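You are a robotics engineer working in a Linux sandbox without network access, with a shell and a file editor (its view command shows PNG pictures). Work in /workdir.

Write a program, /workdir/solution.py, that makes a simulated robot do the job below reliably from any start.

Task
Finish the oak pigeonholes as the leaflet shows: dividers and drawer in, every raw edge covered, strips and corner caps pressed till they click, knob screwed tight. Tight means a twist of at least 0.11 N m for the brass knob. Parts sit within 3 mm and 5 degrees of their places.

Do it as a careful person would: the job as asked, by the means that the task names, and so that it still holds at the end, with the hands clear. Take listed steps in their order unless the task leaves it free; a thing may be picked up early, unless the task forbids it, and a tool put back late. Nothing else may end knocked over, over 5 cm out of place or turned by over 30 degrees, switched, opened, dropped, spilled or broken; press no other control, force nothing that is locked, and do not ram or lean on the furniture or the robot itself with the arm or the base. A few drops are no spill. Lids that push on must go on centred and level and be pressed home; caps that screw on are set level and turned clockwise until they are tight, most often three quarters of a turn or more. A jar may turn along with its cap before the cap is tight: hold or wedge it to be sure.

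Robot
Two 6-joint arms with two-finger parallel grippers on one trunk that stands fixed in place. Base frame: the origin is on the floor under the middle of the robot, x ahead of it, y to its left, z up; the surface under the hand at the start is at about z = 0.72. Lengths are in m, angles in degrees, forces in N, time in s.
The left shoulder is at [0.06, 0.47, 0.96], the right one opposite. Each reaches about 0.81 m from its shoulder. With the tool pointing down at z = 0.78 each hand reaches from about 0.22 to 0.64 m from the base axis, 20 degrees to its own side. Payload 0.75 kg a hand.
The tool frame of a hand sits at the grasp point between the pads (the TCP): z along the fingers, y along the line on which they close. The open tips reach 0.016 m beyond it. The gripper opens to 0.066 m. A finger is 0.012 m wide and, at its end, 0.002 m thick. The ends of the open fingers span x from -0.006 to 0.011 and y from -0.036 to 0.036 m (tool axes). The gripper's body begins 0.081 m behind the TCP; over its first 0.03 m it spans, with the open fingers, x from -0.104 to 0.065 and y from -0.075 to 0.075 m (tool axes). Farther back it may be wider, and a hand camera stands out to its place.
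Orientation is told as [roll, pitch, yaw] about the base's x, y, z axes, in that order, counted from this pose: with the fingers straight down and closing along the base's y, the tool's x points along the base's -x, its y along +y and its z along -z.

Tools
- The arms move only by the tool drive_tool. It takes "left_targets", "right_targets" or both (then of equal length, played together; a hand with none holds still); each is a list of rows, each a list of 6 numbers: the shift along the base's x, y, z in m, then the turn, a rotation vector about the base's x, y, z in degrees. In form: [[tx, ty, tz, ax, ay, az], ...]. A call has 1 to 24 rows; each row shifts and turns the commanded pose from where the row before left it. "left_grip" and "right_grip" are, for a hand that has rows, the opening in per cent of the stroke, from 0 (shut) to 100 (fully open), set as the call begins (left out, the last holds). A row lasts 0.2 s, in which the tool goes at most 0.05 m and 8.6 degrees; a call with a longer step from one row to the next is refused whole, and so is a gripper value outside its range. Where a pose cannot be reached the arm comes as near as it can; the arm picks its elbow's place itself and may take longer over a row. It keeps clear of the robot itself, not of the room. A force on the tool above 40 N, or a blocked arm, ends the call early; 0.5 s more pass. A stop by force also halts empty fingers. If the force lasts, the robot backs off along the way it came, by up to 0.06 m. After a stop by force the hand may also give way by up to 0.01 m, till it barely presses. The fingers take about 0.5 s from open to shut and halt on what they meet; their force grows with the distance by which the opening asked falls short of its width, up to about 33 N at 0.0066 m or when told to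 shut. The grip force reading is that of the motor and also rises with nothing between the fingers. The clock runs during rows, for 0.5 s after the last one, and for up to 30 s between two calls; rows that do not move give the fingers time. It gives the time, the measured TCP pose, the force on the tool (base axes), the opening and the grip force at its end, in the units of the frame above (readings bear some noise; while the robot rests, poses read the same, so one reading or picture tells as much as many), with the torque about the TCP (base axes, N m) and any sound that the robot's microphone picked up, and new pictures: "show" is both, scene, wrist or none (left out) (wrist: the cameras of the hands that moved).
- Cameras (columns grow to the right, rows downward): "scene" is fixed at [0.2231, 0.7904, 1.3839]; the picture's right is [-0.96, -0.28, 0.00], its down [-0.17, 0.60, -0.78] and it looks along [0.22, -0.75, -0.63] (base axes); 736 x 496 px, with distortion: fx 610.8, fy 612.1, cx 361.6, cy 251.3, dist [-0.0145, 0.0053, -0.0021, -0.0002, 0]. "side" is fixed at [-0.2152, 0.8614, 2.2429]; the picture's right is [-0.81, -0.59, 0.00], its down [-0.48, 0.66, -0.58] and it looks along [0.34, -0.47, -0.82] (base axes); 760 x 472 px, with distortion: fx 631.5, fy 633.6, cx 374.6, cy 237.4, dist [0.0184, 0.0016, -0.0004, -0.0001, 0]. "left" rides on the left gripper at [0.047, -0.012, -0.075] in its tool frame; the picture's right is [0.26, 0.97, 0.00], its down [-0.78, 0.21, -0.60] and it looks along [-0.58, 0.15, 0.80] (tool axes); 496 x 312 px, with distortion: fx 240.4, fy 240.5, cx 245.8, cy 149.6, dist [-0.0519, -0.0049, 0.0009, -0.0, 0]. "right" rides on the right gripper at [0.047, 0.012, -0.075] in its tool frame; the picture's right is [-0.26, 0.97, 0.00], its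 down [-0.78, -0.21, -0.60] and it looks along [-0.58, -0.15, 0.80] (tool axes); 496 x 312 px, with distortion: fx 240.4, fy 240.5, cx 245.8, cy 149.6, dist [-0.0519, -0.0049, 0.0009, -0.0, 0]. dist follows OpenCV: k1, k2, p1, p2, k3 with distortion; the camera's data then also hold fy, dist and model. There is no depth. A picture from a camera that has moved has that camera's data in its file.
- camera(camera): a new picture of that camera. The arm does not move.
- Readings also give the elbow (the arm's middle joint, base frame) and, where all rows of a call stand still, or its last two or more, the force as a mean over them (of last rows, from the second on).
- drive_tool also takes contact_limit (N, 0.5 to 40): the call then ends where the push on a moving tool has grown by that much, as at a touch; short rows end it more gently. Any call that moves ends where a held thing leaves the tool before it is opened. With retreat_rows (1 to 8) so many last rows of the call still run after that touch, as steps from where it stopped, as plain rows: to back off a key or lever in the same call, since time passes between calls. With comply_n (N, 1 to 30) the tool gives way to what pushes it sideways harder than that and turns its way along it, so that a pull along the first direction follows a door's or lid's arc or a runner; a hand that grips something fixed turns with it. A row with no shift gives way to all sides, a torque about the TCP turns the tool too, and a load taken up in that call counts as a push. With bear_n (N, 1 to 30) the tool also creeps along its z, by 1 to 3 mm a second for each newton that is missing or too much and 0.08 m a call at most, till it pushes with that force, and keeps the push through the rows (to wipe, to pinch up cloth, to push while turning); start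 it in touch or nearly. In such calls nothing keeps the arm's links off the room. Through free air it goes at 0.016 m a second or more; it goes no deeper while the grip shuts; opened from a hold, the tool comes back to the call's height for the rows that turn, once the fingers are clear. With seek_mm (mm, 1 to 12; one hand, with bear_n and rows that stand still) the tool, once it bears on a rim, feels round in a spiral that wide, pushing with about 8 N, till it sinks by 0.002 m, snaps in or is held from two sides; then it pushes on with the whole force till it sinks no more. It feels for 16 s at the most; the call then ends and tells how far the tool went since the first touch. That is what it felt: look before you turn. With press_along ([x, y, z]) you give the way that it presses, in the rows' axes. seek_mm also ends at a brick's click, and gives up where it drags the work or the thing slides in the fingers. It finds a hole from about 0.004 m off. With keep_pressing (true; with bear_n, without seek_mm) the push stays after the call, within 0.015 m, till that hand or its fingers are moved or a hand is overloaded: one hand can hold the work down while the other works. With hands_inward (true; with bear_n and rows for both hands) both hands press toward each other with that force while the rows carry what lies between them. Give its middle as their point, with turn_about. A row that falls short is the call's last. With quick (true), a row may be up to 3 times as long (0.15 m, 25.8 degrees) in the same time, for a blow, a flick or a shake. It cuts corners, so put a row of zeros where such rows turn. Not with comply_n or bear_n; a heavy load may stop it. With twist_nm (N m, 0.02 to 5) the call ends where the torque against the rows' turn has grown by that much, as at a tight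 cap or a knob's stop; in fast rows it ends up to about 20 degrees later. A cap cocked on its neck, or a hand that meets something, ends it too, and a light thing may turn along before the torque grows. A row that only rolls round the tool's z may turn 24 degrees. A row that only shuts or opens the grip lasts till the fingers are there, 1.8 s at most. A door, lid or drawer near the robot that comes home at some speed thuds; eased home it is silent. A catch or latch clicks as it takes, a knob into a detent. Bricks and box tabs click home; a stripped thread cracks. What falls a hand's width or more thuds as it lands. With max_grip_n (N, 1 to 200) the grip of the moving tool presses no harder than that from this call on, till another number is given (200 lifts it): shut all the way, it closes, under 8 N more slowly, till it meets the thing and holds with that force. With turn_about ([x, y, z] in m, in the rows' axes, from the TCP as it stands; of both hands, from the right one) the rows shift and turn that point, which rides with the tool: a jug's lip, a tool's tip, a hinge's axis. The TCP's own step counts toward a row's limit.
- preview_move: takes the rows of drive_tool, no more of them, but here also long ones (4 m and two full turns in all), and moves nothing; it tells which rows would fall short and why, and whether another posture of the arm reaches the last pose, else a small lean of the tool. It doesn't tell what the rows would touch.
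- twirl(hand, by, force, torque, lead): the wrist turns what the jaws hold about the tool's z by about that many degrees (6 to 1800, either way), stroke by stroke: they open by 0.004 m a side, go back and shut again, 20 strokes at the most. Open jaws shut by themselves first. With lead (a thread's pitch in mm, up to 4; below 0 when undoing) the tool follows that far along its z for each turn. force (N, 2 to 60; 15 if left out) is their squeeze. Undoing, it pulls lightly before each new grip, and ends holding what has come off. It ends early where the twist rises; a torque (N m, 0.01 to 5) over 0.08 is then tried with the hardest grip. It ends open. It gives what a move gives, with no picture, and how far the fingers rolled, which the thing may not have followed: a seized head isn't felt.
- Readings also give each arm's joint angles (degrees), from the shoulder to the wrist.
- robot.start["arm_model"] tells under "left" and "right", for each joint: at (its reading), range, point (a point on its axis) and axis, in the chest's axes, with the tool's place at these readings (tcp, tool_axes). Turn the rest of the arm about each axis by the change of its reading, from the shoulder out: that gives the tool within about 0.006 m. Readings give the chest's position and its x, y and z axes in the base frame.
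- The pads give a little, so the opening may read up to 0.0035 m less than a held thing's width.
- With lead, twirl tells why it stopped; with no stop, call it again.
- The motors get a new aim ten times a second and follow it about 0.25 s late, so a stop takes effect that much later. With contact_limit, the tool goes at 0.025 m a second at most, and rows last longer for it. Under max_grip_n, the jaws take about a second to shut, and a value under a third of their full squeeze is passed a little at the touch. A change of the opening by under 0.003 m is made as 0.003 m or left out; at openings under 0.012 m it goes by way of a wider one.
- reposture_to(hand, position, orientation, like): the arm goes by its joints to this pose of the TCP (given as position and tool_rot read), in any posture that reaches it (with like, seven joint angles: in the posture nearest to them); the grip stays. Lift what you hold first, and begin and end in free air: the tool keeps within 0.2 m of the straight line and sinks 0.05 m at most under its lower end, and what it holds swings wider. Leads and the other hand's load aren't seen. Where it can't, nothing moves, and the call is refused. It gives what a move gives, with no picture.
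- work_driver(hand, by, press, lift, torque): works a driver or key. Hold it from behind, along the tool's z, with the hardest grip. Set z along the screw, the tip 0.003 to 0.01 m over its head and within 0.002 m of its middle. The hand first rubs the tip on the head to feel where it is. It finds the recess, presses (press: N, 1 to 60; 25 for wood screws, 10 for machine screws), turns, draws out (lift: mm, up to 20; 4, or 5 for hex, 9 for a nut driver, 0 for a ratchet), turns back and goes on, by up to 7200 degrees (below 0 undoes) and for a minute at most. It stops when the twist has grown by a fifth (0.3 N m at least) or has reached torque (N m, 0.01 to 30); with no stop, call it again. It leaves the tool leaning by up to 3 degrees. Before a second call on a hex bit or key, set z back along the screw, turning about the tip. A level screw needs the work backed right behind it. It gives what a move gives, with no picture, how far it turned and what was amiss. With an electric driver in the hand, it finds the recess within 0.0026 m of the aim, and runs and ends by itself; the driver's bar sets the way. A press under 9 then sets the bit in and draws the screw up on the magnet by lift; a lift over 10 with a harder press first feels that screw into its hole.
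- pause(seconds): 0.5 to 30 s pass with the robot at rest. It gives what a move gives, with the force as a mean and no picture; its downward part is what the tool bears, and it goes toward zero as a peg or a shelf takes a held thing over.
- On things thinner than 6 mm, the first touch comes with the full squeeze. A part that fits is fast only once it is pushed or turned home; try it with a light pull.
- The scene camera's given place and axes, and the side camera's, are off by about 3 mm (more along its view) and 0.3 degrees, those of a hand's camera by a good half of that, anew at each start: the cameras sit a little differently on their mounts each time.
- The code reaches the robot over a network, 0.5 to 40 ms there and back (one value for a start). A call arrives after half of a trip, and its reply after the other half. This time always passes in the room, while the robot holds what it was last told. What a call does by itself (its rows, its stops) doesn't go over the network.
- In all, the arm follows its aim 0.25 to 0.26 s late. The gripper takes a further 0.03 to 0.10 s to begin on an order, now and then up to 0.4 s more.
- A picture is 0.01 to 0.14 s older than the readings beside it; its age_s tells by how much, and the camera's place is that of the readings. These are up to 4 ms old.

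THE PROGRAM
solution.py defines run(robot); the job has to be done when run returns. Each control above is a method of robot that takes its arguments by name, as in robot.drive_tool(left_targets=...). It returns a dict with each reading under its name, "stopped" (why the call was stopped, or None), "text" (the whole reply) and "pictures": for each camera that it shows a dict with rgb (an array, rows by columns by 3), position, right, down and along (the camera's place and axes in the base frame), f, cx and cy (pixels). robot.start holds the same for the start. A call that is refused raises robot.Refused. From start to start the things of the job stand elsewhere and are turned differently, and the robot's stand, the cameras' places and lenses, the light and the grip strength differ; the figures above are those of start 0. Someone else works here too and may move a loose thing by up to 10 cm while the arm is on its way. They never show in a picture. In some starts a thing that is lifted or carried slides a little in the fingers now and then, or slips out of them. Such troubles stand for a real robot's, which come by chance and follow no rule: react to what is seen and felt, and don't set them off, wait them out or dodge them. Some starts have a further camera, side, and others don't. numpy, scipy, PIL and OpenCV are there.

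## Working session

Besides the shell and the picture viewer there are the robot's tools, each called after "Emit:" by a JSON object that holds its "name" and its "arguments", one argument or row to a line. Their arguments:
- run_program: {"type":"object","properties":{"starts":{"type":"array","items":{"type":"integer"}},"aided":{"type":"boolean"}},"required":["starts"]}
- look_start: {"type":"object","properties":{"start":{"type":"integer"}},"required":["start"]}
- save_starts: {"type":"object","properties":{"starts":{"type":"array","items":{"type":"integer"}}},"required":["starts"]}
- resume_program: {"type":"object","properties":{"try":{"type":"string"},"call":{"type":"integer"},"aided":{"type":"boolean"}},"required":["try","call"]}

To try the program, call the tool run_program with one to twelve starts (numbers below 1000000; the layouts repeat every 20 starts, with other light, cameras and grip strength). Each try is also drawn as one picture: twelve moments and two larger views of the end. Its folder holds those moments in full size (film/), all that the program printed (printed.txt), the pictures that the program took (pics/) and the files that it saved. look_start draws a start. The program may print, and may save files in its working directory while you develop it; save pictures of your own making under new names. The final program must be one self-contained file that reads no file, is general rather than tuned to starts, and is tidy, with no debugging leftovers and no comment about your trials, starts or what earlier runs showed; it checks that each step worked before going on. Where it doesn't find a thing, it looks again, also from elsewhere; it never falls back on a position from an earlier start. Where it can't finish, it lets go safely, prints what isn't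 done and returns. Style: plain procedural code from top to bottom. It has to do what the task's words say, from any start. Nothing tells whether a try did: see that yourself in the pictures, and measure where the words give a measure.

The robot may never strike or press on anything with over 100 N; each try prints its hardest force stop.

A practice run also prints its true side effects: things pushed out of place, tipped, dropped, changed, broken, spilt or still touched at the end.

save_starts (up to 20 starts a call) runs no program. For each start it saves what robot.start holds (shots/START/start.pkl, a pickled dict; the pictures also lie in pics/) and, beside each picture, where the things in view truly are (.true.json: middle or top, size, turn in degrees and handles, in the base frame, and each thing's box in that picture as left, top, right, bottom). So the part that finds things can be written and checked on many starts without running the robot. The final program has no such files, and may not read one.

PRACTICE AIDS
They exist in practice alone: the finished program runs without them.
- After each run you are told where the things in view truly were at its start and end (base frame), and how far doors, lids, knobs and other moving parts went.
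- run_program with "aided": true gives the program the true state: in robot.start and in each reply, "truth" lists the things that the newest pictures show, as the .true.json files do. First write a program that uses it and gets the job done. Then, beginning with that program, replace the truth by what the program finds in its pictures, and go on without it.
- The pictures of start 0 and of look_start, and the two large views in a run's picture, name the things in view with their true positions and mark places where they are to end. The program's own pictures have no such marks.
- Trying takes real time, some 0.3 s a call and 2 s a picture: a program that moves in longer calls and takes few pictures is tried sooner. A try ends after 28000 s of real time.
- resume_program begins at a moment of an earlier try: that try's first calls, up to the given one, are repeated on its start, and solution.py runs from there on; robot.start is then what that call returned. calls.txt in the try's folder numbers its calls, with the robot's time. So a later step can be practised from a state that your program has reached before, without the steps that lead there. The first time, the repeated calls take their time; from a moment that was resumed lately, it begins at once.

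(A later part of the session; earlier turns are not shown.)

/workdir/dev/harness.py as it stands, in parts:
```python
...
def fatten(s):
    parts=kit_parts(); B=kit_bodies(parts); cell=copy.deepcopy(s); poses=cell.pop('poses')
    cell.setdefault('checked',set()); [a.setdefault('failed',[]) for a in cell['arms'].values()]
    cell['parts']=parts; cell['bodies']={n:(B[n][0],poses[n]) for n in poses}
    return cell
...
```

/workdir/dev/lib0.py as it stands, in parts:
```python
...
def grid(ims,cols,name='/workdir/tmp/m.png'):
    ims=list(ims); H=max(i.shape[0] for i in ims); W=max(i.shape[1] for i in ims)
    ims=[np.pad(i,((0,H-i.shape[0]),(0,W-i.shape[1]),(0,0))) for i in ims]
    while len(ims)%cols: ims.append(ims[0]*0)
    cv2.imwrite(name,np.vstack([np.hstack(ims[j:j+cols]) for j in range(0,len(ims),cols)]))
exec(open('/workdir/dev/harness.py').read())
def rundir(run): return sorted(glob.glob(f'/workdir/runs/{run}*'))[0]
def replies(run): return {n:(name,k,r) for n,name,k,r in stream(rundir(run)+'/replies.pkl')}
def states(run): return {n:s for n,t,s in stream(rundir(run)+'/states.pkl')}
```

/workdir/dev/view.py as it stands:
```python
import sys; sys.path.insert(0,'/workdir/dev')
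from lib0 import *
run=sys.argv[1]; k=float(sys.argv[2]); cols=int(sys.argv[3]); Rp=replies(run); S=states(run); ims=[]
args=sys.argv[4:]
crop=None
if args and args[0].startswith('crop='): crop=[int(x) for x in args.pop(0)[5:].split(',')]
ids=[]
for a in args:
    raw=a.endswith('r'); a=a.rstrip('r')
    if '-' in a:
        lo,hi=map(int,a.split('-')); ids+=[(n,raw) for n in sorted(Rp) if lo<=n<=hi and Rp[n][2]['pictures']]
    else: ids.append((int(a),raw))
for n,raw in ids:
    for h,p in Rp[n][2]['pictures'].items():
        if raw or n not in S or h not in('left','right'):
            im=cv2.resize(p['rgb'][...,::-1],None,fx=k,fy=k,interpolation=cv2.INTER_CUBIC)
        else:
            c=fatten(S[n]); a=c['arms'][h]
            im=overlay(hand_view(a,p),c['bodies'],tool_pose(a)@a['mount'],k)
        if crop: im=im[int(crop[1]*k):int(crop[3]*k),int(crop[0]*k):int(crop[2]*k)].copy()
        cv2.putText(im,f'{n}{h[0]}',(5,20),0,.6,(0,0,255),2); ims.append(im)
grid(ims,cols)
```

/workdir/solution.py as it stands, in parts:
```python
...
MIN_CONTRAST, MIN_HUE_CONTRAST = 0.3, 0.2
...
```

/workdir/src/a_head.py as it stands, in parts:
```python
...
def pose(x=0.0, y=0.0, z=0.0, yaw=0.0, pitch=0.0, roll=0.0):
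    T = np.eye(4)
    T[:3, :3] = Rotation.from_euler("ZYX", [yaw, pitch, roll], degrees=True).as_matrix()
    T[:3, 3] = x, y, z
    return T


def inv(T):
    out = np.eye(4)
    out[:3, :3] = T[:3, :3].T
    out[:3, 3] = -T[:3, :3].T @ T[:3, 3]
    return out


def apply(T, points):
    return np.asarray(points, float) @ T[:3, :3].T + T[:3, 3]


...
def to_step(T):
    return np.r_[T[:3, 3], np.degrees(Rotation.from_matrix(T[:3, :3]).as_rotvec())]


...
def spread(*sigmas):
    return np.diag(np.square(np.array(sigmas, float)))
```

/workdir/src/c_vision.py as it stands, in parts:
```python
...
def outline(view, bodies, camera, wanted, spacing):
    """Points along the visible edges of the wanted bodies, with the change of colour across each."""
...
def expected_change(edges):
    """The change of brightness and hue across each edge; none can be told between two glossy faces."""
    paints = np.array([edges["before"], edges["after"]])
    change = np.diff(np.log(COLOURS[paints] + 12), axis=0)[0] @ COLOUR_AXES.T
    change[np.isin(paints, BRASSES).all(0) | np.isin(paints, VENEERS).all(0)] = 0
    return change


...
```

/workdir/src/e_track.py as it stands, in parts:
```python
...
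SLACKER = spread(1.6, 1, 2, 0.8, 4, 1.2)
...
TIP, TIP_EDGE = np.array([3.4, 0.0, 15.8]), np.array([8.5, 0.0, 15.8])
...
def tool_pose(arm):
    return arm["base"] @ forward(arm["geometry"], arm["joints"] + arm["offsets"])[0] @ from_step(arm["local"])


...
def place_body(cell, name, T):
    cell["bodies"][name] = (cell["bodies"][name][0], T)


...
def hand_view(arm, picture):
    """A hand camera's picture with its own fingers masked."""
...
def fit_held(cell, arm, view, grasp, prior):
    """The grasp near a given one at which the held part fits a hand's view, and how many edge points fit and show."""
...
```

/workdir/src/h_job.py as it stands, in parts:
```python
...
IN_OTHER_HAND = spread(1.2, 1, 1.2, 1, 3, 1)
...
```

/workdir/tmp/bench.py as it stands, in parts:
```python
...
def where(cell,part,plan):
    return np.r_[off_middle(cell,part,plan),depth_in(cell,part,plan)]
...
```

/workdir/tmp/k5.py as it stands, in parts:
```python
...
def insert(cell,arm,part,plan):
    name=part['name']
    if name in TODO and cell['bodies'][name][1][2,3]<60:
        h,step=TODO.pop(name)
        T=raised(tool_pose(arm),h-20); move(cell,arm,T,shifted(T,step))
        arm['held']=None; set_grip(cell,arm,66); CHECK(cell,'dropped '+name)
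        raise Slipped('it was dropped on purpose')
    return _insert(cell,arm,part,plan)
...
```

View /workdir/tmp/m1.png

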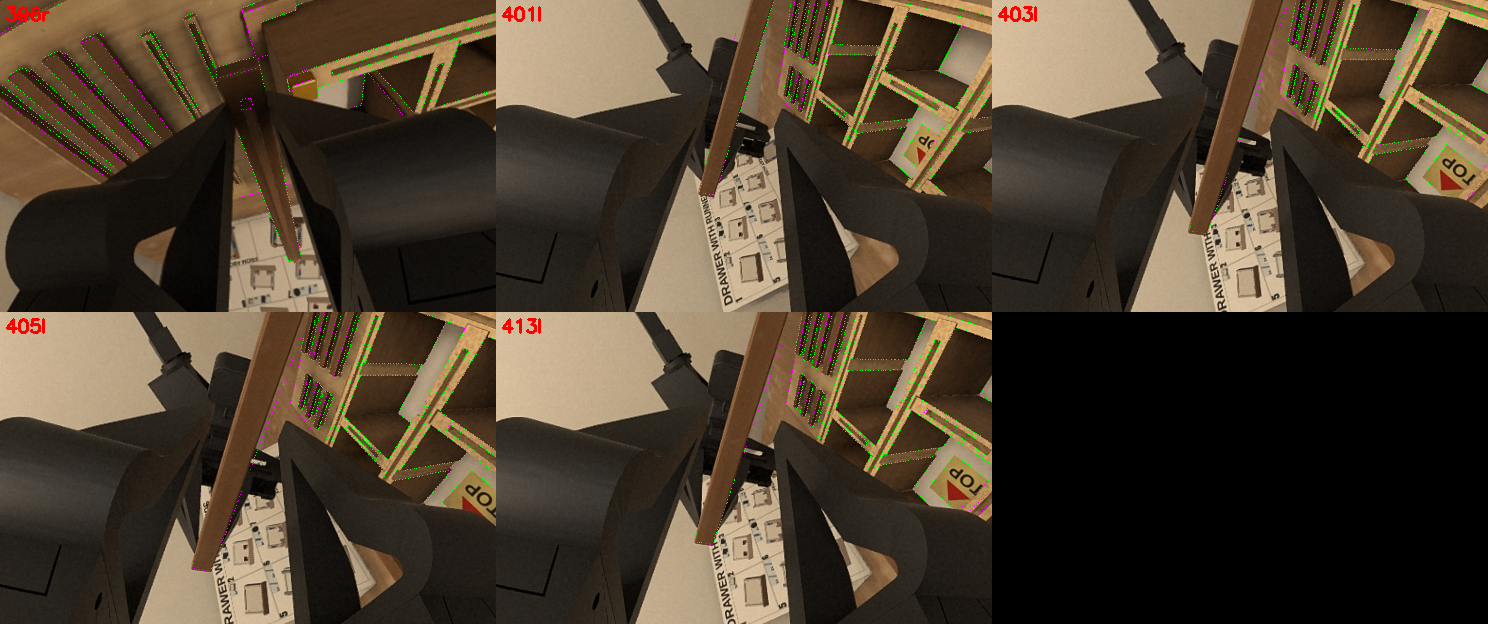

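```bash
cd /workdir; python3 dev/view.py 042_start97 3 3 crop=170,0,330,280 399 403 405 && cp tmp/m.png tmp/m1.png; cat src/c_vision.py; cat src/b_paint.py
```

```text
# ---------------------------------------------------------------- pictures

def read_picture(picture):
    """What the matching needs of a picture: lens, stated pose, colours, the robot's own pixels."""
    rgb = np.asarray(picture["rgb"], np.float32)
    soft = cv2.GaussianBlur(rgb, (0, 0), 1.3)
    red, green, blue = soft[..., 0], soft[..., 1], soft[..., 2]
    robot = ((red < 75) & (red - blue < 0.30 * red + 2.5)).astype(np.uint8)
    robot = cv2.morphologyEx(robot, cv2.MORPH_OPEN, np.ones((5, 5), np.uint8))
    stated = np.eye(4)
    stated[:3, :3] = Rotation.from_matrix(np.array([picture[k] for k in ("right", "down", "along")]).T).as_matrix()
    stated[:3, 3] = np.array(picture["position"]) * 1000
    return {"rgb": rgb, "stated": stated, "size": np.array(rgb.shape[1::-1]),
            "robot": cv2.dilate(robot, np.ones((3, 3), np.uint8)).astype(np.float32),
            "f": np.array([picture["f"], picture.get("fy", picture["f"])]),
            "centre": np.array([picture["cx"], picture["cy"]]),
            "dist": np.array(picture.get("dist", np.zeros(5)), float)}


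def distort(view, xy):
    k1, k2, p1, p2, k3 = view["dist"]
    x, y = xy[..., 0], xy[..., 1]
    r2 = np.minimum(x * x + y * y, 3.0)
    gain = 1 + r2 * (k1 + r2 * (k2 + r2 * k3))
    return np.stack([x * gain + 2 * p1 * x * y + p2 * (r2 + 2 * x * x),
                     y * gain + 2 * p2 * x * y + p1 * (r2 + 2 * y * y)], -1)


def project(view, points):
    """Pixels of points that are given in the camera's frame."""
    return distort(view, points[..., :2] / np.maximum(points[..., 2:], 1.0)) * view["f"] + view["centre"]


def rays_of(view, pixels):
    wanted = (pixels - view["centre"]) / view["f"]
    xy = wanted.copy()
    for _ in range(7):
        xy += wanted - distort(view, xy)
    return np.concatenate([xy, np.ones_like(xy[..., :1])], -1)


def sample(image, pixels):
    flat = np.asarray(pixels, np.float32).reshape(len(pixels), -1, 2)
    out = [cv2.remap(image, part[..., 0], part[..., 1], cv2.INTER_LINEAR, borderMode=cv2.BORDER_REPLICATE)
           for part in np.array_split(flat, len(flat) // 30000 + 1)]
    return np.concatenate(out).reshape(pixels.shape[:-1] + image.shape[2:])


def in_frame(view, pixels, margin):
    return np.all((pixels > margin) & (pixels < view["size"] - 1 - margin), -1)


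# ---------------------------------------------------------------- drawing the kit

def slabs(origin, inverse, lo, hi):
    a, b = (lo - origin) * inverse, (hi - origin) * inverse
    return np.minimum(a, b), np.maximum(a, b)


def cast(bodies, camera, rays):
    """Depth and paint that each ray of the camera meets first, and the index of that body."""
    depth = np.full(len(rays), 1e9)
    paint = np.full(len(rays), NOTHING)
    owner = np.full(len(rays), -1)
    for index, (shape, T) in enumerate(bodies.values()):
        local = inv(T) @ camera
        origin, way = local[:3, 3], rays @ local[:3, :3].T
        inverse = 1 / np.where(np.abs(way) < 1e-9, 1e-9, way)
        for lo, hi, paints, cuts, _ in shape["blocks"]:
            near, far = slabs(origin, inverse, lo, hi)
            enter, leave = near.max(1), far.min(1)
            hit = np.flatnonzero((enter < leave) & (enter > 0) & (enter < depth))
            if not len(hit):
                continue
            enter, leave, met = enter[hit], leave[hit], paints[near[hit].argmax(1)]
            for cut_lo, cut_hi, cut_paints in cuts:
                near, far = slabs(origin, inverse[hit], cut_lo, cut_hi)
                inside = (near.max(1) < enter + 1e-4) & (far.min(1) > enter)
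                enter = np.where(inside, far.min(1), enter)
                met = np.where(inside, cut_paints[far.argmin(1)], met)
            good = (enter < leave - 1e-4) & (enter < depth[hit])
            depth[hit[good]], paint[hit[good]], owner[hit[good]] = enter[good], met[good], index
        for top, radius, height, paints, _ in shape["drums"]:
            off, square = origin - top, np.sum(way[:, :2] ** 2, 1) + 1e-12
            middle = -way[:, :2] @ off[:2] / square
            half = np.sqrt(np.maximum(middle ** 2 - (off[:2] @ off[:2] - radius ** 2) / square, 0))
            near, far = slabs(off[2], inverse[:, 2], -height - 1e-3, 0.0)
            enter = np.maximum(middle - half, near)
            good = (enter < np.minimum(middle + half, far)) & (enter > 0) & (enter < depth + 0.3)
            depth[good], owner[good] = enter[good], index
            paint[good] = np.where(middle - half > near, *paints)[good]
    return depth, paint, owner


def outline(view, bodies, camera, wanted, spacing):
    """Points along the visible edges of the wanted bodies, with the change of colour across each."""
    found = []
    for name in wanted:
        index, (shape, T) = list(bodies).index(name), bodies[name]
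        to_camera = inv(camera) @ T
        points = apply(to_camera, shape["points"])
        pixels = project(view, points)
        along = project(view, points + shape["steps"] @ to_camera[:3, :3].T) - pixels
        length = np.hypot(*along.T) + 1e-9
        chosen = shape["lottery"] < length / spacing
        ids = np.flatnonzero(chosen & (points[:, 2] > 15) & in_frame(view, pixels, 2))
        along = along[ids] / length[ids, None]
        found.append((np.full(len(ids), index), ids, points[ids], pixels[ids], along[:, ::-1] * [1, -1],
                      apply(to_camera, shape["points"][ids] - rounding(shape, ids, inv(to_camera)[:3, 3]))))
    body, ids, sharp, pixels, normal, points = (np.concatenate(column) for column in zip(*found))
    probes = pixels + np.array([-0.35, 0.35, -1.6, 1.6])[:, None, None] * normal
    depth, paint, owner = (a.reshape(4, -1) for a in cast(bodies, camera, rays_of(view, probes.reshape(-1, 2))))
    slack = 1.0 + 0.012 * sharp[:, 2]
    own = (owner[:2] == body) & (np.abs(depth[:2] - sharp[:, 2]) < slack)
    seen = own.any(0) & (depth[:2].min(0) > sharp[:, 2] - 2 * slack) & (paint[0] != paint[1])
    seen &= (paint[2] == paint[0]) & (paint[3] == paint[1]) & (paint[:2] != ROBOT).all(0)
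    edges = {"body": body, "id": ids, "point": points, "normal": normal, "before": paint[0], "after": paint[1],
             "pixel": project(view, points)}
    return {key: value[seen] for key, value in edges.items()}


def rounding(shape, ids, eye):
    """How far the visible line of a rounded edge lies inside the sharp corner."""
    a, b = shape["faces"][ids, 0], shape["faces"][ids, 1]
    to_eye = eye - shape["points"][ids]
    ea, eb = np.sum(to_eye * a, 1, keepdims=True), np.sum(to_eye * b, 1, keepdims=True)
    way = np.where(ea * eb < 0, np.abs(eb) * a + np.abs(ea) * b, a + b)
    way /= np.linalg.norm(way, axis=1, keepdims=True) + 1e-9
    return shape["radii"][ids, None] * (a + b - way)


# ---------------------------------------------------------------- matching edges

def expected_change(edges):
    """The change of brightness and hue across each edge; none can be told between two glossy faces."""
    paints = np.array([edges["before"], edges["after"]])
    change = np.diff(np.log(COLOURS[paints] + 12), axis=0)[0] @ COLOUR_AXES.T
    change[np.isin(paints, BRASSES).all(0) | np.isin(paints, VENEERS).all(0)] = 0
    return change


def likeness(change, expected):
    """How well the changes of colour seen along each line agree with the one expected there (0 to 1)."""
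    size = np.linalg.norm(expected, axis=1)[:, None] + 1e-9
    along = np.maximum(np.einsum("nsk,nk->ns", change, expected) / size, 0)
    agreement = along / (np.linalg.norm(change, axis=2) + 1e-6)
    return np.tanh(along / (0.45 * size + 0.1)) * agreement ** 2 * (size > MIN_HUE_CONTRAST)


def edge_profiles(view, edges, reach):
    """How well each step across each edge fits the colours that should meet there (0 to 1)."""
    steps = np.arange(-reach - 1.5, reach + 1.6, 0.5)
    normal = edges["normal"][:, None]
    line = edges["pixel"][:, None] + steps[:, None] * normal
    tangent = normal[..., ::-1] * [1, -1]
    colour = sum(sample(view["rgb"], line + k * tangent) for k in (-1.5, -0.5, 0.5, 1.5)) / 4
    colour = ndimage.gaussian_filter1d(colour, 1.0, axis=1)
    before, after = colour[:, :-6], colour[:, 6:]
    change, expected = (np.log(after + 12) - np.log(before + 12)) @ COLOUR_AXES.T, expected_change(edges)
    # Shadows and gloss can reverse the change of brightness, but leave that of hue.
    fit = np.maximum(likeness(change, expected), 0.9 * likeness(change * (0.15, 1, 1), expected * (0, 1, 1)))
    slope = np.linalg.norm(colour[:, 4:-2] - colour[:, 2:-4], axis=2)
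    blind = (sample(view["robot"], line) > 0) | ~in_frame(view, line, 1)
    blind = ndimage.maximum_filter1d(blind, 7, axis=1)[:, 3:-3]
    return steps[3:-3], np.where(blind, 0, fit), slope, blind


def edge_candidates(view, edges, reach, count):
    """The best few places across each edge: offsets in pixels, their fit, and whether the edge is hidden."""
    steps, fit, slope, blind = edge_profiles(view, edges, reach)
    left, mid, right = slope[:, :-2], slope[:, 1:-1], slope[:, 2:]
    score = np.where((mid > left) & (mid >= right), fit[:, 1:-1], 0)
    offset = steps[1:-1] + 0.25 * np.clip((left - right) / np.minimum(left + right - 2 * mid, -1e-6), -1, 1)
    best = np.argsort(-score, 1)[:, :count]
    return np.take_along_axis(offset, best, 1), np.take_along_axis(score, best, 1), blind[:, len(steps) // 2]


def edge_jacobian(view, edges, frame):
    """Pixels that each edge moves across itself per step of a frame (given in the camera's) that carries it."""
    points = edges["point"]
    pull = np.stack([np.sum((project(view, points + 0.01 * axis) - edges["pixel"]) * edges["normal"], 1) / 0.01
                     for axis in np.eye(3)], 1) @ frame[:3, :3]
    return np.c_[pull, np.radians(np.cross(apply(inv(frame), points), pull))]


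def solve_edges(jacobian, offsets, scores, mean, prior, search):
    """The step that lays most edges on candidates, and the information gained."""
    values, vectors = np.linalg.eigh(prior)
    root = vectors * np.sqrt(np.maximum(values, 0))
    J, offsets = jacobian @ root, offsets - (jacobian @ mean)[:, None]
    sway = np.sqrt(np.mean(np.sum(J * J, 1)))
    starts = np.linalg.lstsq(root, -mean, rcond=1e-6)[0][None]
    widths = [1.2, 0.8, 0.6, 0.6]
    if search:
        starts = np.r_[starts, np.random.default_rng(0).normal(size=(search, len(mean)))]
        widths = list(np.geomspace(max(0.3 * sway, 1.5), 0.8, 9)) + [0.6]
    for width in widths:
        miss = offsets - (starts @ J.T)[..., None]
        near = scores * np.exp(-0.5 * (miss / width) ** 2)
        merit = EDGE_WORTH * near.max(2).sum(1) - 0.5 * np.sum(starts ** 2, 1)
        keep = np.argsort(-merit)[:max(12, len(starts) // 4)]
        share = near[keep] / (near[keep].sum(2, keepdims=True) + 0.25) * scores * EDGE_WORTH / width ** 2
        weight = share.sum(2)
        H = (J.T * weight[:, None]) @ J + np.eye(len(mean))
        starts = np.linalg.solve(H, ((share * offsets).sum(2) @ J)[..., None])[..., 0]
    return mean + root @ starts[0], (jacobian.T * weight[0]) @ jacobian


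def match(view, bodies, camera, wanted, frame, prior, carried):
    """Corrects a frame (given in the kit's) so that the wanted bodies' edges fit the picture.

    The frame carries the camera or the wanted bodies.  Gives the step in that
    frame, the information on it, and how many edge points fit and are in view.
    """
    total = np.eye(4)
    rounds = [(True, 8.0), (True, 6.0), (False, 4.0), (False, 4.0)]
    for number, (search, spacing) in enumerate(rounds):
        motion = frame @ total @ inv(frame)
        eye = motion @ camera if carried == "camera" else camera
        placed = {name: (shape, motion @ T if carried == "bodies" and name in wanted else T)
                  for name, (shape, T) in bodies.items()}
        edges = outline(view, placed, eye, wanted, spacing)
        distinct = np.linalg.norm(expected_change(edges), axis=1) > MIN_CONTRAST
        edges = {key: value[distinct] for key, value in edges.items()}
        if len(edges["id"]) < 6:
            return np.zeros(6), np.zeros((6, 6)), 0, 0
        jacobian = edge_jacobian(view, edges, inv(eye) @ frame @ total) * (-1 if carried == "camera" else 1)
        sway = np.sqrt(np.mean(np.sum(jacobian @ prior * jacobian, 1)))
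        reach = np.ceil(np.clip(3 * sway, 4, [60, 10, 4, 4][number]))
        offsets, scores, hidden = edge_candidates(view, edges, reach, int(2 + reach // 12))
        tries = int(np.clip(8 * sway ** 1.5, 20, 600) if number == 0 else 20) if search else 0
        step, info = solve_edges(jacobian, offsets, scores, -to_step(total), prior, tries)
        total = total @ from_step(step)
    fits = ((np.abs(offsets - (jacobian @ step)[:, None]) < 1.0) & (scores > 0.3)).any(1)
    return to_step(total), info, int(fits.sum()), int(np.sum(~hidden | fits))


# ---------------------------------------------------------------- paints and shapes

(NOTHING, ROBOT, TABLE, BOARD, BOARD_SIDE, BRACKET, REST, OAK, RAW, RAW_SIDE, SLOT, HOLE, WHITE, LABEL,
 STRIP, STRIP_SIDE, BRASS, BRASS_SIDE, FRONT, GREY, INSIDE) = range(21)
COLOURS = np.array([(133, 114, 90), (30, 28, 26), (124, 89, 59), (131, 98, 66), (101, 70, 43), (117, 83, 54),
                    (46, 30, 16), (68, 44, 26), (181, 139, 93), (112, 80, 50), (90, 62, 36), (38, 22, 10),
                    (184, 160, 137), (209, 171, 102), (105, 67, 42), (54, 32, 15), (139, 92, 24), (103, 60, 10),
                    (127, 88, 58), (135, 112, 93), (74, 62, 50)], float)
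COLOUR_AXES = np.array([(0.33, 0.34, 0.33), (2.0, -2.0, 0.0), (0.5, 0.5, -1.0)])
BRASSES, VENEERS = (BRASS, BRASS_SIDE), (STRIP, STRIP_SIDE)
MIN_CONTRAST, MIN_HUE_CONTRAST = 0.3, 0.2
EDGE_WORTH = 0.5


def block(a, b, paints, cuts=(), radius=0.0):
    """A box between two corners, with the paints of its x, y and z faces and the boxes cut out of it."""
    cuts = [(np.minimum(p, q), np.maximum(p, q), np.array(inner)) for p, q, inner in cuts]
    return np.minimum(a, b), np.maximum(a, b), np.array(paints), cuts, radius


def drum(top, radius, height, paints, rounded=0.0):
    """An upright cylinder under the middle of its top, with the paints of its wall and its top."""
    return np.array(top, float), radius, height, paints, rounded


def box_lines(corners, radius):
    for axis in range(3):
        u, v = (axis + 1) % 3, (axis + 2) % 3
        length = corners[1, axis] - corners[0, axis]
        if not 2 * radius + 1 < length < 2000:
            continue
        count = int(length / 1.5) + 1
        for i, j in ((0, 0), (0, 1), (1, 0), (1, 1)):
            points = np.zeros((count, 3))
            points[:, u], points[:, v] = corners[i, u], corners[j, v]
            points[:, axis] = corners[0, axis] + radius + (np.arange(count) + 0.5) / count * (length - 2 * radius)
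            faces = [np.eye(3)[u] * (2 * i - 1), np.eye(3)[v] * (2 * j - 1)]
            yield (points, np.tile(np.eye(3)[axis] * length / count, (count, 1)), np.tile(faces, (count, 1, 1)),
                   np.full(count, radius))


def drum_lines(top, radius, height, _, rounded):
    angle = np.arange(48) * np.pi / 24
    out, up = np.c_[np.cos(angle), np.sin(angle), 0 * angle], np.tile([0.0, 0.0, 1.0], (48, 1))
    for drop, way in {0: 1, height: -1}.items():
        yield (top + radius * out - drop * up, np.cross(up, out) * radius * np.pi / 24, np.stack([out, way * up], 1),
               np.full(48, rounded))
    for drop in np.arange(rounded + 0.75, height - rounded, 1.5):
        yield top + radius * out - drop * up, up, np.stack([out, out], 1), np.zeros(48)


def make_shape(blocks, drums=(), solids=None):
    """A rigid shape of blocks and drums, with points along all its edges and the boxes that a hand must avoid."""
    if solids is None:
        solids = [one[:2] for one in blocks] + [(top - (r, r, h), top + (r, r, 0)) for top, r, h, _, _ in drums if h]
    boxes = {}
    for lo, hi, _, cuts, radius in blocks:
        boxes[tuple(lo), tuple(hi)] = radius
        boxes.update({(tuple(p), tuple(q)): 0.0 for p, q, _ in cuts})
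    lines = [line for corners, radius in boxes.items() for line in box_lines(np.array(corners, float), radius)]
    lines += [line for one in drums for line in drum_lines(*one)]
    points, steps, faces, radii = (np.concatenate(column) for column in zip(*lines))
    return {"blocks": blocks, "drums": drums, "points": points, "steps": steps, "faces": faces, "radii": radii,
            "lottery": np.arange(len(points)) * 0.618034 % 1, "solids": [np.sort(box, 0) for box in solids]}
```

View /workdir/tmp/m1.png

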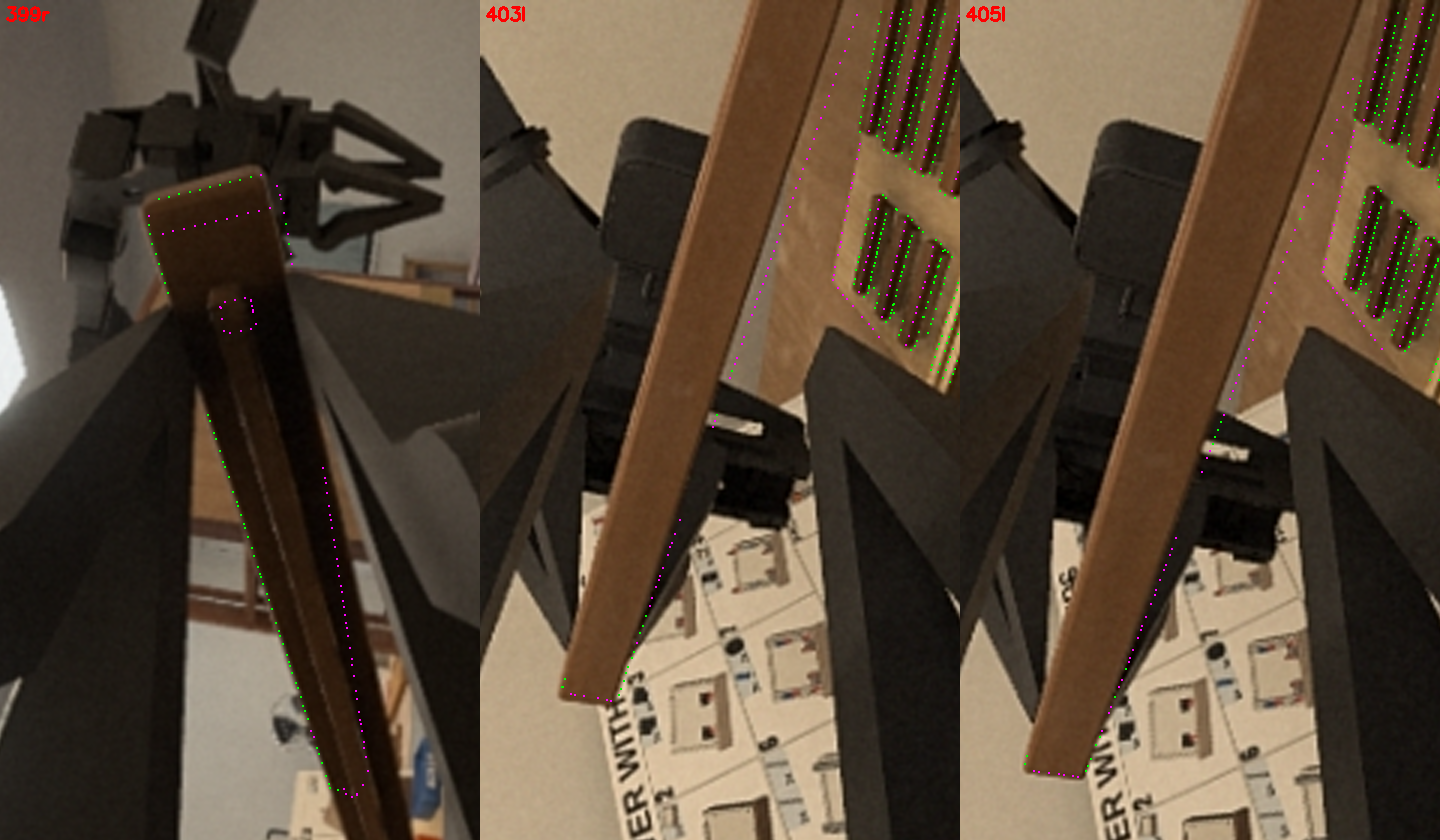

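```bash
cd /workdir; cat dev/lib0.py; cat > tmp/o1.py <<'E'
import sys; sys.path.insert(0,'/workdir/dev')
from lib0 import *
run='042_start97'; Rp=replies(run); S=states(run); ims=[]
for n in 401,403,405,413:
    c=fatten(S[n]); a=c['arms']['left']; g=c['arms']['right']; v=hand_view(a,Rp[n][2]['pictures']['left']); cam=tool_pose(a)@a['mount']
    for prior in IN_OTHER_HAND,spread(1.5,1.5,2,2,6,4):
        gr,f,s=fit_held(c,g,v,g['grasp'],prior); place_body(c,g['held'],tool_pose(g)@gr)
        print(n,f,s,to_step(pose(*-TIP)@gr@inv(g['grasp'])@pose(*TIP)),'in taker',apply(inv(tool_pose(a))@tool_pose(g)@gr,(0,0,0)))
        e=outline(v,c['bodies'],cam,[g['held']],4.0); d=np.linalg.norm(expected_change(e),axis=1)>MIN_CONTRAST
        im=cv2.resize(v['rgb'].astype(np.uint8)[...,::-1],None,fx=3,fy=3,interpolation=cv2.INTER_CUBIC)
        for p,k in zip(e['pixel'],d): cv2.circle(im,tuple(np.round(p*3+1).astype(int)),1,(0,255,0) if k else (0,0,255),-1)
        ims.append(im[0:840,560:900].copy())
grid(ims[2:6],4)
E
python3 tmp/o1.py
```

```text
import glob
_cnt={'rec':None,'play':None}
def COUNT(length):
    if _cnt['play'] is not None: return next(_cnt['play'])
    c=int(length/1.5)+1
    if _cnt['rec'] is not None: _cnt['rec'].append(c)
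    return c
for _f in sorted(glob.glob('/workdir/src/*.py')): exec(compile(open(_f).read(),_f,'exec'))
np.set_printoptions(precision=2,suppress=True,linewidth=170)
KIT0=pose(453,-15,738)
def overlay(view,bodies,camera,k=1.5,wanted=None,label=None,spacing=3,mask=False):
    e=outline(view,bodies,camera,wanted or list(bodies),spacing)
    rgb=view['rgb'].astype(np.uint8)[...,::-1].copy()
    if mask: rgb[view['robot']>0,0]=120
    im=cv2.resize(rgb,None,fx=k,fy=k,interpolation=cv2.INTER_CUBIC)
    if len(e['id']):
        off,sc,hid=edge_candidates(view,e,4,2)
        ok=((np.abs(off)<1)&(sc>.3)).any(1)
        for p,o,h in zip(e['pixel'],ok,hid):
            q=np.round((p+.5)*k-.5).astype(int)
            if not h: im[q[1]:q[1]+(2 if k>1.2 else 1),q[0]:q[0]+(2 if k>1.2 else 1)]=(0,255,0) if o else (255,0,255)
    if label: cv2.putText(im,label,(5,20),0,.6,(0,0,255),2)
    return im
def grid(ims,cols,name='/workdir/tmp/m.png'):
    ims=list(ims); H=max(i.shape[0] for i in ims); W=max(i.shape[1] for i in ims)
    ims=[np.pad(i,((0,H-i.shape[0]),(0,W-i.shape[1]),(0,0))) for i in ims]
    while len(ims)%cols: ims.append(ims[0]*0)
    cv2.imwrite(name,np.vstack([np.hstack(ims[j:j+cols]) for j in range(0,len(ims),cols)]))
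exec(open('/workdir/dev/harness.py').read())
def rundir(run): return sorted(glob.glob(f'/workdir/runs/{run}*'))[0]
def replies(run): return {n:(name,k,r) for n,name,k,r in stream(rundir(run)+'/replies.pkl')}
def states(run): return {n:s for n,t,s in stream(rundir(run)+'/states.pkl')}
401 56 63 [ 1.43 -0.46  0.77 -0.15 -2.49 -0.62] in taker [ 2.56 -1.05 80.4 ]
401 53 55 [ 1.3  -0.74  1.07 -0.11 -3.32 -0.88] in taker [ 2.89 -0.91 81.82]
403 66 71 [ 1.08 -0.74  0.78  0.09 -2.22  0.06] in taker [ 2.99 -1.33 36.24]
403 61 68 [ 0.74 -0.69  0.97  0.21 -3.07 -0.12] in taker [ 3.5  -1.04 37.83]
405 62 70 [ 0.37 -0.22  0.28  0.02 -1.36  0.25] in taker [ 1.95 -1.51 13.2 ]
405 62 70 [ 0.36 -0.24  0.31 -0.13 -1.4   0.26] in taker [ 1.98 -1.5  13.24]
413 66 71 [ 0.64  0.01  0.53  0.   -1.6   0.17] in taker [ 3.5  -0.57 36.54]
413 59 66 [ 0.54 -0.05  0.6  -0.1  -1.88  0.11] in taker [ 3.68 -0.48 37.04]
```

View /workdir/tmp/m.png

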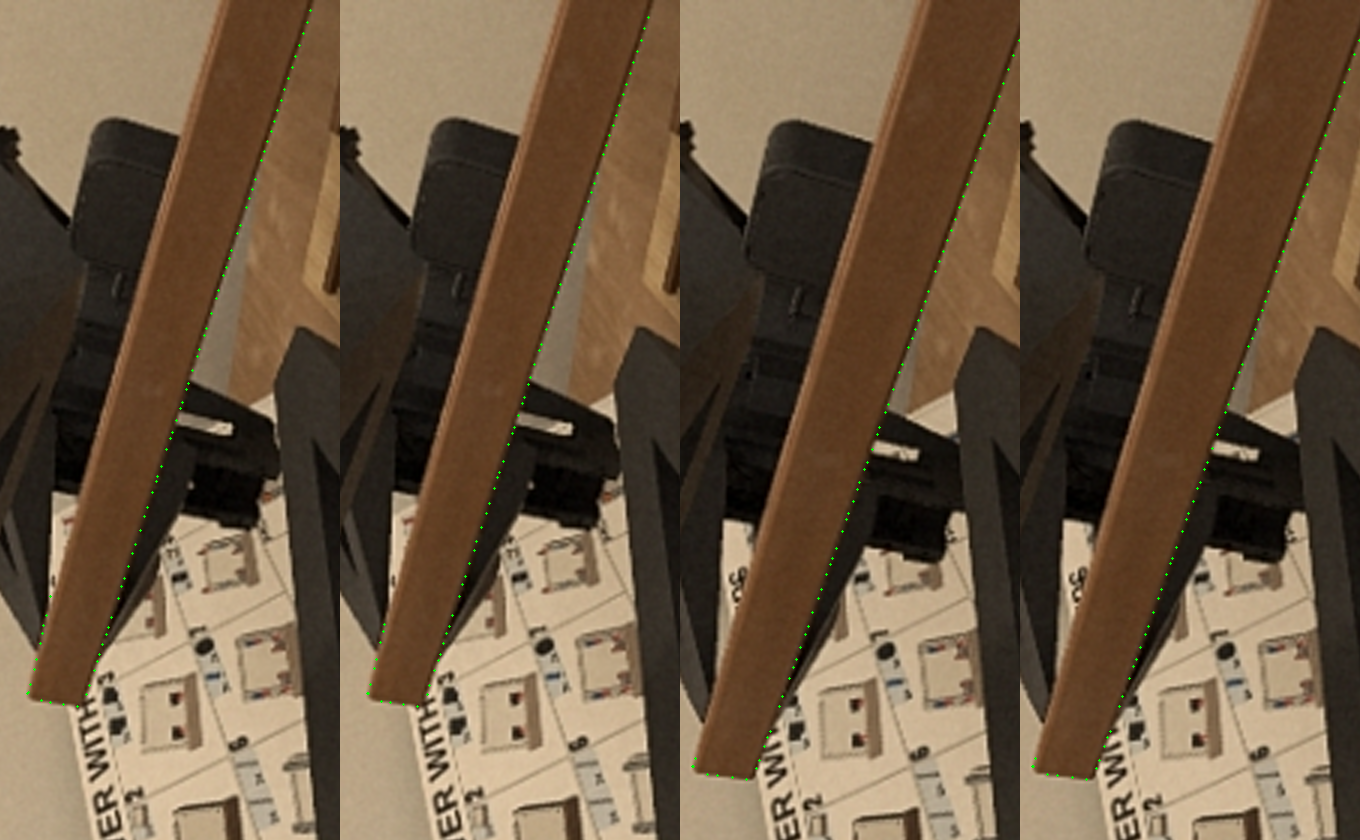

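```bash
cd /workdir; cp -r src old/src_ctx13; python3 - <<'E'
p='src/c_vision.py'; s=open(p).read()
s=s.replace('''    seen &= (paint[2] == paint[0]) & (paint[3] == paint[1]) & (paint[:2] != ROBOT).all(0)
''','''    kind = np.where(paint == STRIP_SIDE, STRIP, paint) if SLIVERS[0] else paint
    seen &= (kind[2] == kind[0]) & (kind[3] == kind[1]) & (paint[:2] != ROBOT).all(0)
''')
s=s.replace('''def outline(view''','''SLIVERS = [True]


def outline(view''')
open(p,'w').write(s)
E
python3 tmp/o1.py
cat > tmp/o2.py <<'E'
import sys; sys.path.insert(0,'/workdir/dev')
from lib0 import *
import re
for run in sys.argv[1:]:
    Rp=replies(run); S=states(run)
    for n,s in sorted(S.items()):
        if n not in Rp: continue
        for h,p in Rp[n][2]['pictures'].items():
            if h not in('left','right'): continue
            a=s['arms'][h]
            if a['held'] and 'strip' in a['held']:
                c=fatten(s); a=c['arms'][h]; v=hand_view(a,p); out=[]
                for sl in False,True:
                    SLIVERS[0]=sl
                    for pr in a['play'],a['play']*SLACKER+spread(0,0,4,0,0,0):
                        g,f,sh=fit_held(c,a,v,a['grasped'],pr); out.append(f"{to_step(pose(*-TIP)@g@inv(a['grasped'])@pose(*TIP))[[0,2,3,4]].round(1)} {f}/{sh}")
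                print(n,a['held'][:12],' | '.join(out))
E
OMP_NUM_THREADS=1 python3 tmp/o2.py 041_start80 | tr -s ' '
```

```text
401 56 63 [ 1.43 -0.46  0.77 -0.15 -2.49 -0.62] in taker [ 2.56 -1.05 80.4 ]
401 53 55 [ 1.3  -0.74  1.07 -0.11 -3.32 -0.88] in taker [ 2.89 -0.91 81.82]
403 66 71 [ 1.08 -0.74  0.78  0.09 -2.22  0.06] in taker [ 2.99 -1.33 36.24]
403 61 68 [ 0.74 -0.69  0.97  0.21 -3.07 -0.12] in taker [ 3.5  -1.04 37.83]
405 62 70 [ 0.37 -0.22  0.28  0.02 -1.36  0.25] in taker [ 1.95 -1.51 13.2 ]
405 62 70 [ 0.36 -0.24  0.31 -0.13 -1.4   0.26] in taker [ 1.98 -1.5  13.24]
413 66 71 [ 0.64  0.01  0.53  0.   -1.6   0.17] in taker [ 3.5  -0.57 36.54]
413 59 66 [ 0.54 -0.05  0.6  -0.1  -1.88  0.11] in taker [ 3.68 -0.48 37.04]
325 far strip [ 0.7 0.5 0.1 -0.1] 52/53 | [ 0.1 1.4 0. -0. ] 53/54 | [ 0.7 0.5 0.1 -0.1] 52/53 | [ 0.1 1.4 0. -0. ] 53/54
327 far strip [ 0.6 0.4 0. -0. ] 52/54 | [ 0.1 1.2 -0. -0. ] 52/55 | [ 0.6 0.4 0. -0. ] 52/54 | [ 0.1 1.2 -0. -0. ] 52/55
362 near strip [-0.1 -0.2 -0.1 -0.1] 40/60 | [-0. -1.3 -0. -0.3] 45/58 | [-0.1 -0.3 -0.2 -0.1] 41/62 | [-0. -1.3 -0. -0.3] 45/58
364 near strip [-0.2 -0.4 -0.3 -0.3] 39/54 | [-0. -1.3 0. -0.3] 42/54 | [-0.2 -0.4 -0.2 -0.3] 41/56 | [-0. -1.3 0. -0.3] 42/54
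399 right wall s [-0.1 -0. 0.2 -0.1] 58/59 | [-0.2 0.5 0. -0.4] 59/61 | [-0.1 -0. 0.2 -0.1] 58/59 | [-0.2 0.5 0. -0.4] 59/61
401 right wall s [-0.2 -0.1 0.1 -0.1] 47/50 | [-0.2 0.3 0. -0.3] 49/52 | [-0.2 -0.1 0.1 -0.1] 47/50 | [-0.2 0.3 0. -0.3] 49/52
429 left wall st [-0.1 -0. 0. -0.1] 18/50 | [-0.1 -2.4 -0.2 0.7] 29/57 | [-0.1 -0. 0. -0.1] 18/50 | [-0.1 -2.4 -0.2 0.7] 29/57
431 left wall st [-0. 0. -0.2 -0.1] 30/49 | [ 0. 1.9 -0.1 -0.9] 46/56 | [-0. 0. -0.2 -0.1] 30/49 | [ 0. 1.9 -0.1 -0.9] 46/56
455 left wall st [-0.2 -0.1 -0.1 -0.2] 52/67 | [-0.1 1.4 -0.1 -1.3] 61/67 | [-0.2 -0.1 -0.1 -0.2] 52/67 | [-0.1 1.4 -0.1 -1.3] 61/67
457 left wall st [-0.3 -0.3 0. -0.1] 18/61 | [-0.1 -1.2 -0. 0.1] 19/61 | [-0.3 -0.3 0. -0.1] 18/61 | [-0.1 -1.2 -0. 0.1] 19/61
486 left upright [ 0. 0. 0. -0.] 28/51 | [ 0. 2.5 -0.3 -0.9] 43/56 | [ 0. 0. 0. -0.] 28/51 | [ 0. 2.5 -0.3 -0.9] 43/56
488 left upright [ 0.1 0.1 -0.1 -0. ] 38/50 | [ 0.1 2. -0. -0.8] 51/54 | [ 0.1 0.1 -0.1 -0. ] 38/50 | [ 0.1 2. -0. -0.8] 51/54
513 right uprigh [-0.1 -0.2 -0.3 -0. ] 25/45 | [ 0.1 -1.5 -0.1 0.6] 25/43 | [-0.1 -0.2 -0.3 -0. ] 29/49 | [ 0.1 -2. -0.2 0.9] 27/45
515 right uprigh [-0.1 -0. 0.2 -0.1] 26/27 | [-0.1 0.5 0. -0.4] 25/26 | [-0.1 -0. 0.2 -0.1] 26/27 | [-0.1 0.5 0. -0.4] 25/26
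543 right divide [ 0.2 -0. 0.2 -0. ] 33/58 | [-1. 0.9 0.1 0.3] 41/62 | [ 0.2 -0. 0.2 -0. ] 34/60 | [-1. 0.9 0.1 0.3] 41/62
545 right divide [ 0. 0.1 0.5 -0. ] 31/33 | [-0.2 0.8 0.2 -0.6] 39/41 | [ 0. 0.1 0.6 -0. ] 34/36 | [-0.2 0.8 0.2 -0.6] 40/42
572 left divider [-0.6 -0.2 0.7 -0.1] 31/43 | [-0.9 0.5 0.5 -0.8] 37/48 | [-0.6 -0.2 0.7 -0.1] 31/43 | [-0.9 0.6 0.5 -0.9] 39/50
574 left divider [-0.7 -0.2 0.6 -0.1] 23/34 | [-1. 0.6 0.4 -1. ] 29/40 | [-0.7 -0.2 0.6 -0.1] 24/34 | [-1. 0.7 0.4 -1. ] 30/41
598 left divider [-0.2 -0.1 -0.6 -0.1] 30/61 | [-0.3 1.1 -0.6 -1.4] 45/61 | [-0.2 -0.1 -0.6 -0.1] 30/61 | [-0.3 1.1 -0.6 -1.4] 45/61
600 left divider [-0.3 -0.1 -0.4 -0.1] 37/53 | [-0.1 -0. -0.2 -0.6] 39/52 | [-0.3 -0.1 -0.4 -0.1] 37/53 | [-0.1 -0. -0.2 -0.6] 39/52
653 middle divid [-0.7 0.2 0.8 0. ] 38/52 | [-0.9 1.2 0.4 -0.7] 39/55 | [-0.7 0.2 0.8 0. ] 38/52 | [-0.9 1.2 0.4 -0.7] 39/55
655 middle divid [-0.6 0.1 0.6 -0. ] 29/38 | [-1. 1.3 0.4 -1. ] 37/47 | [-0.6 0.1 0.6 -0. ] 30/38 | [-1. 1.3 0.4 -1. ] 37/47
```

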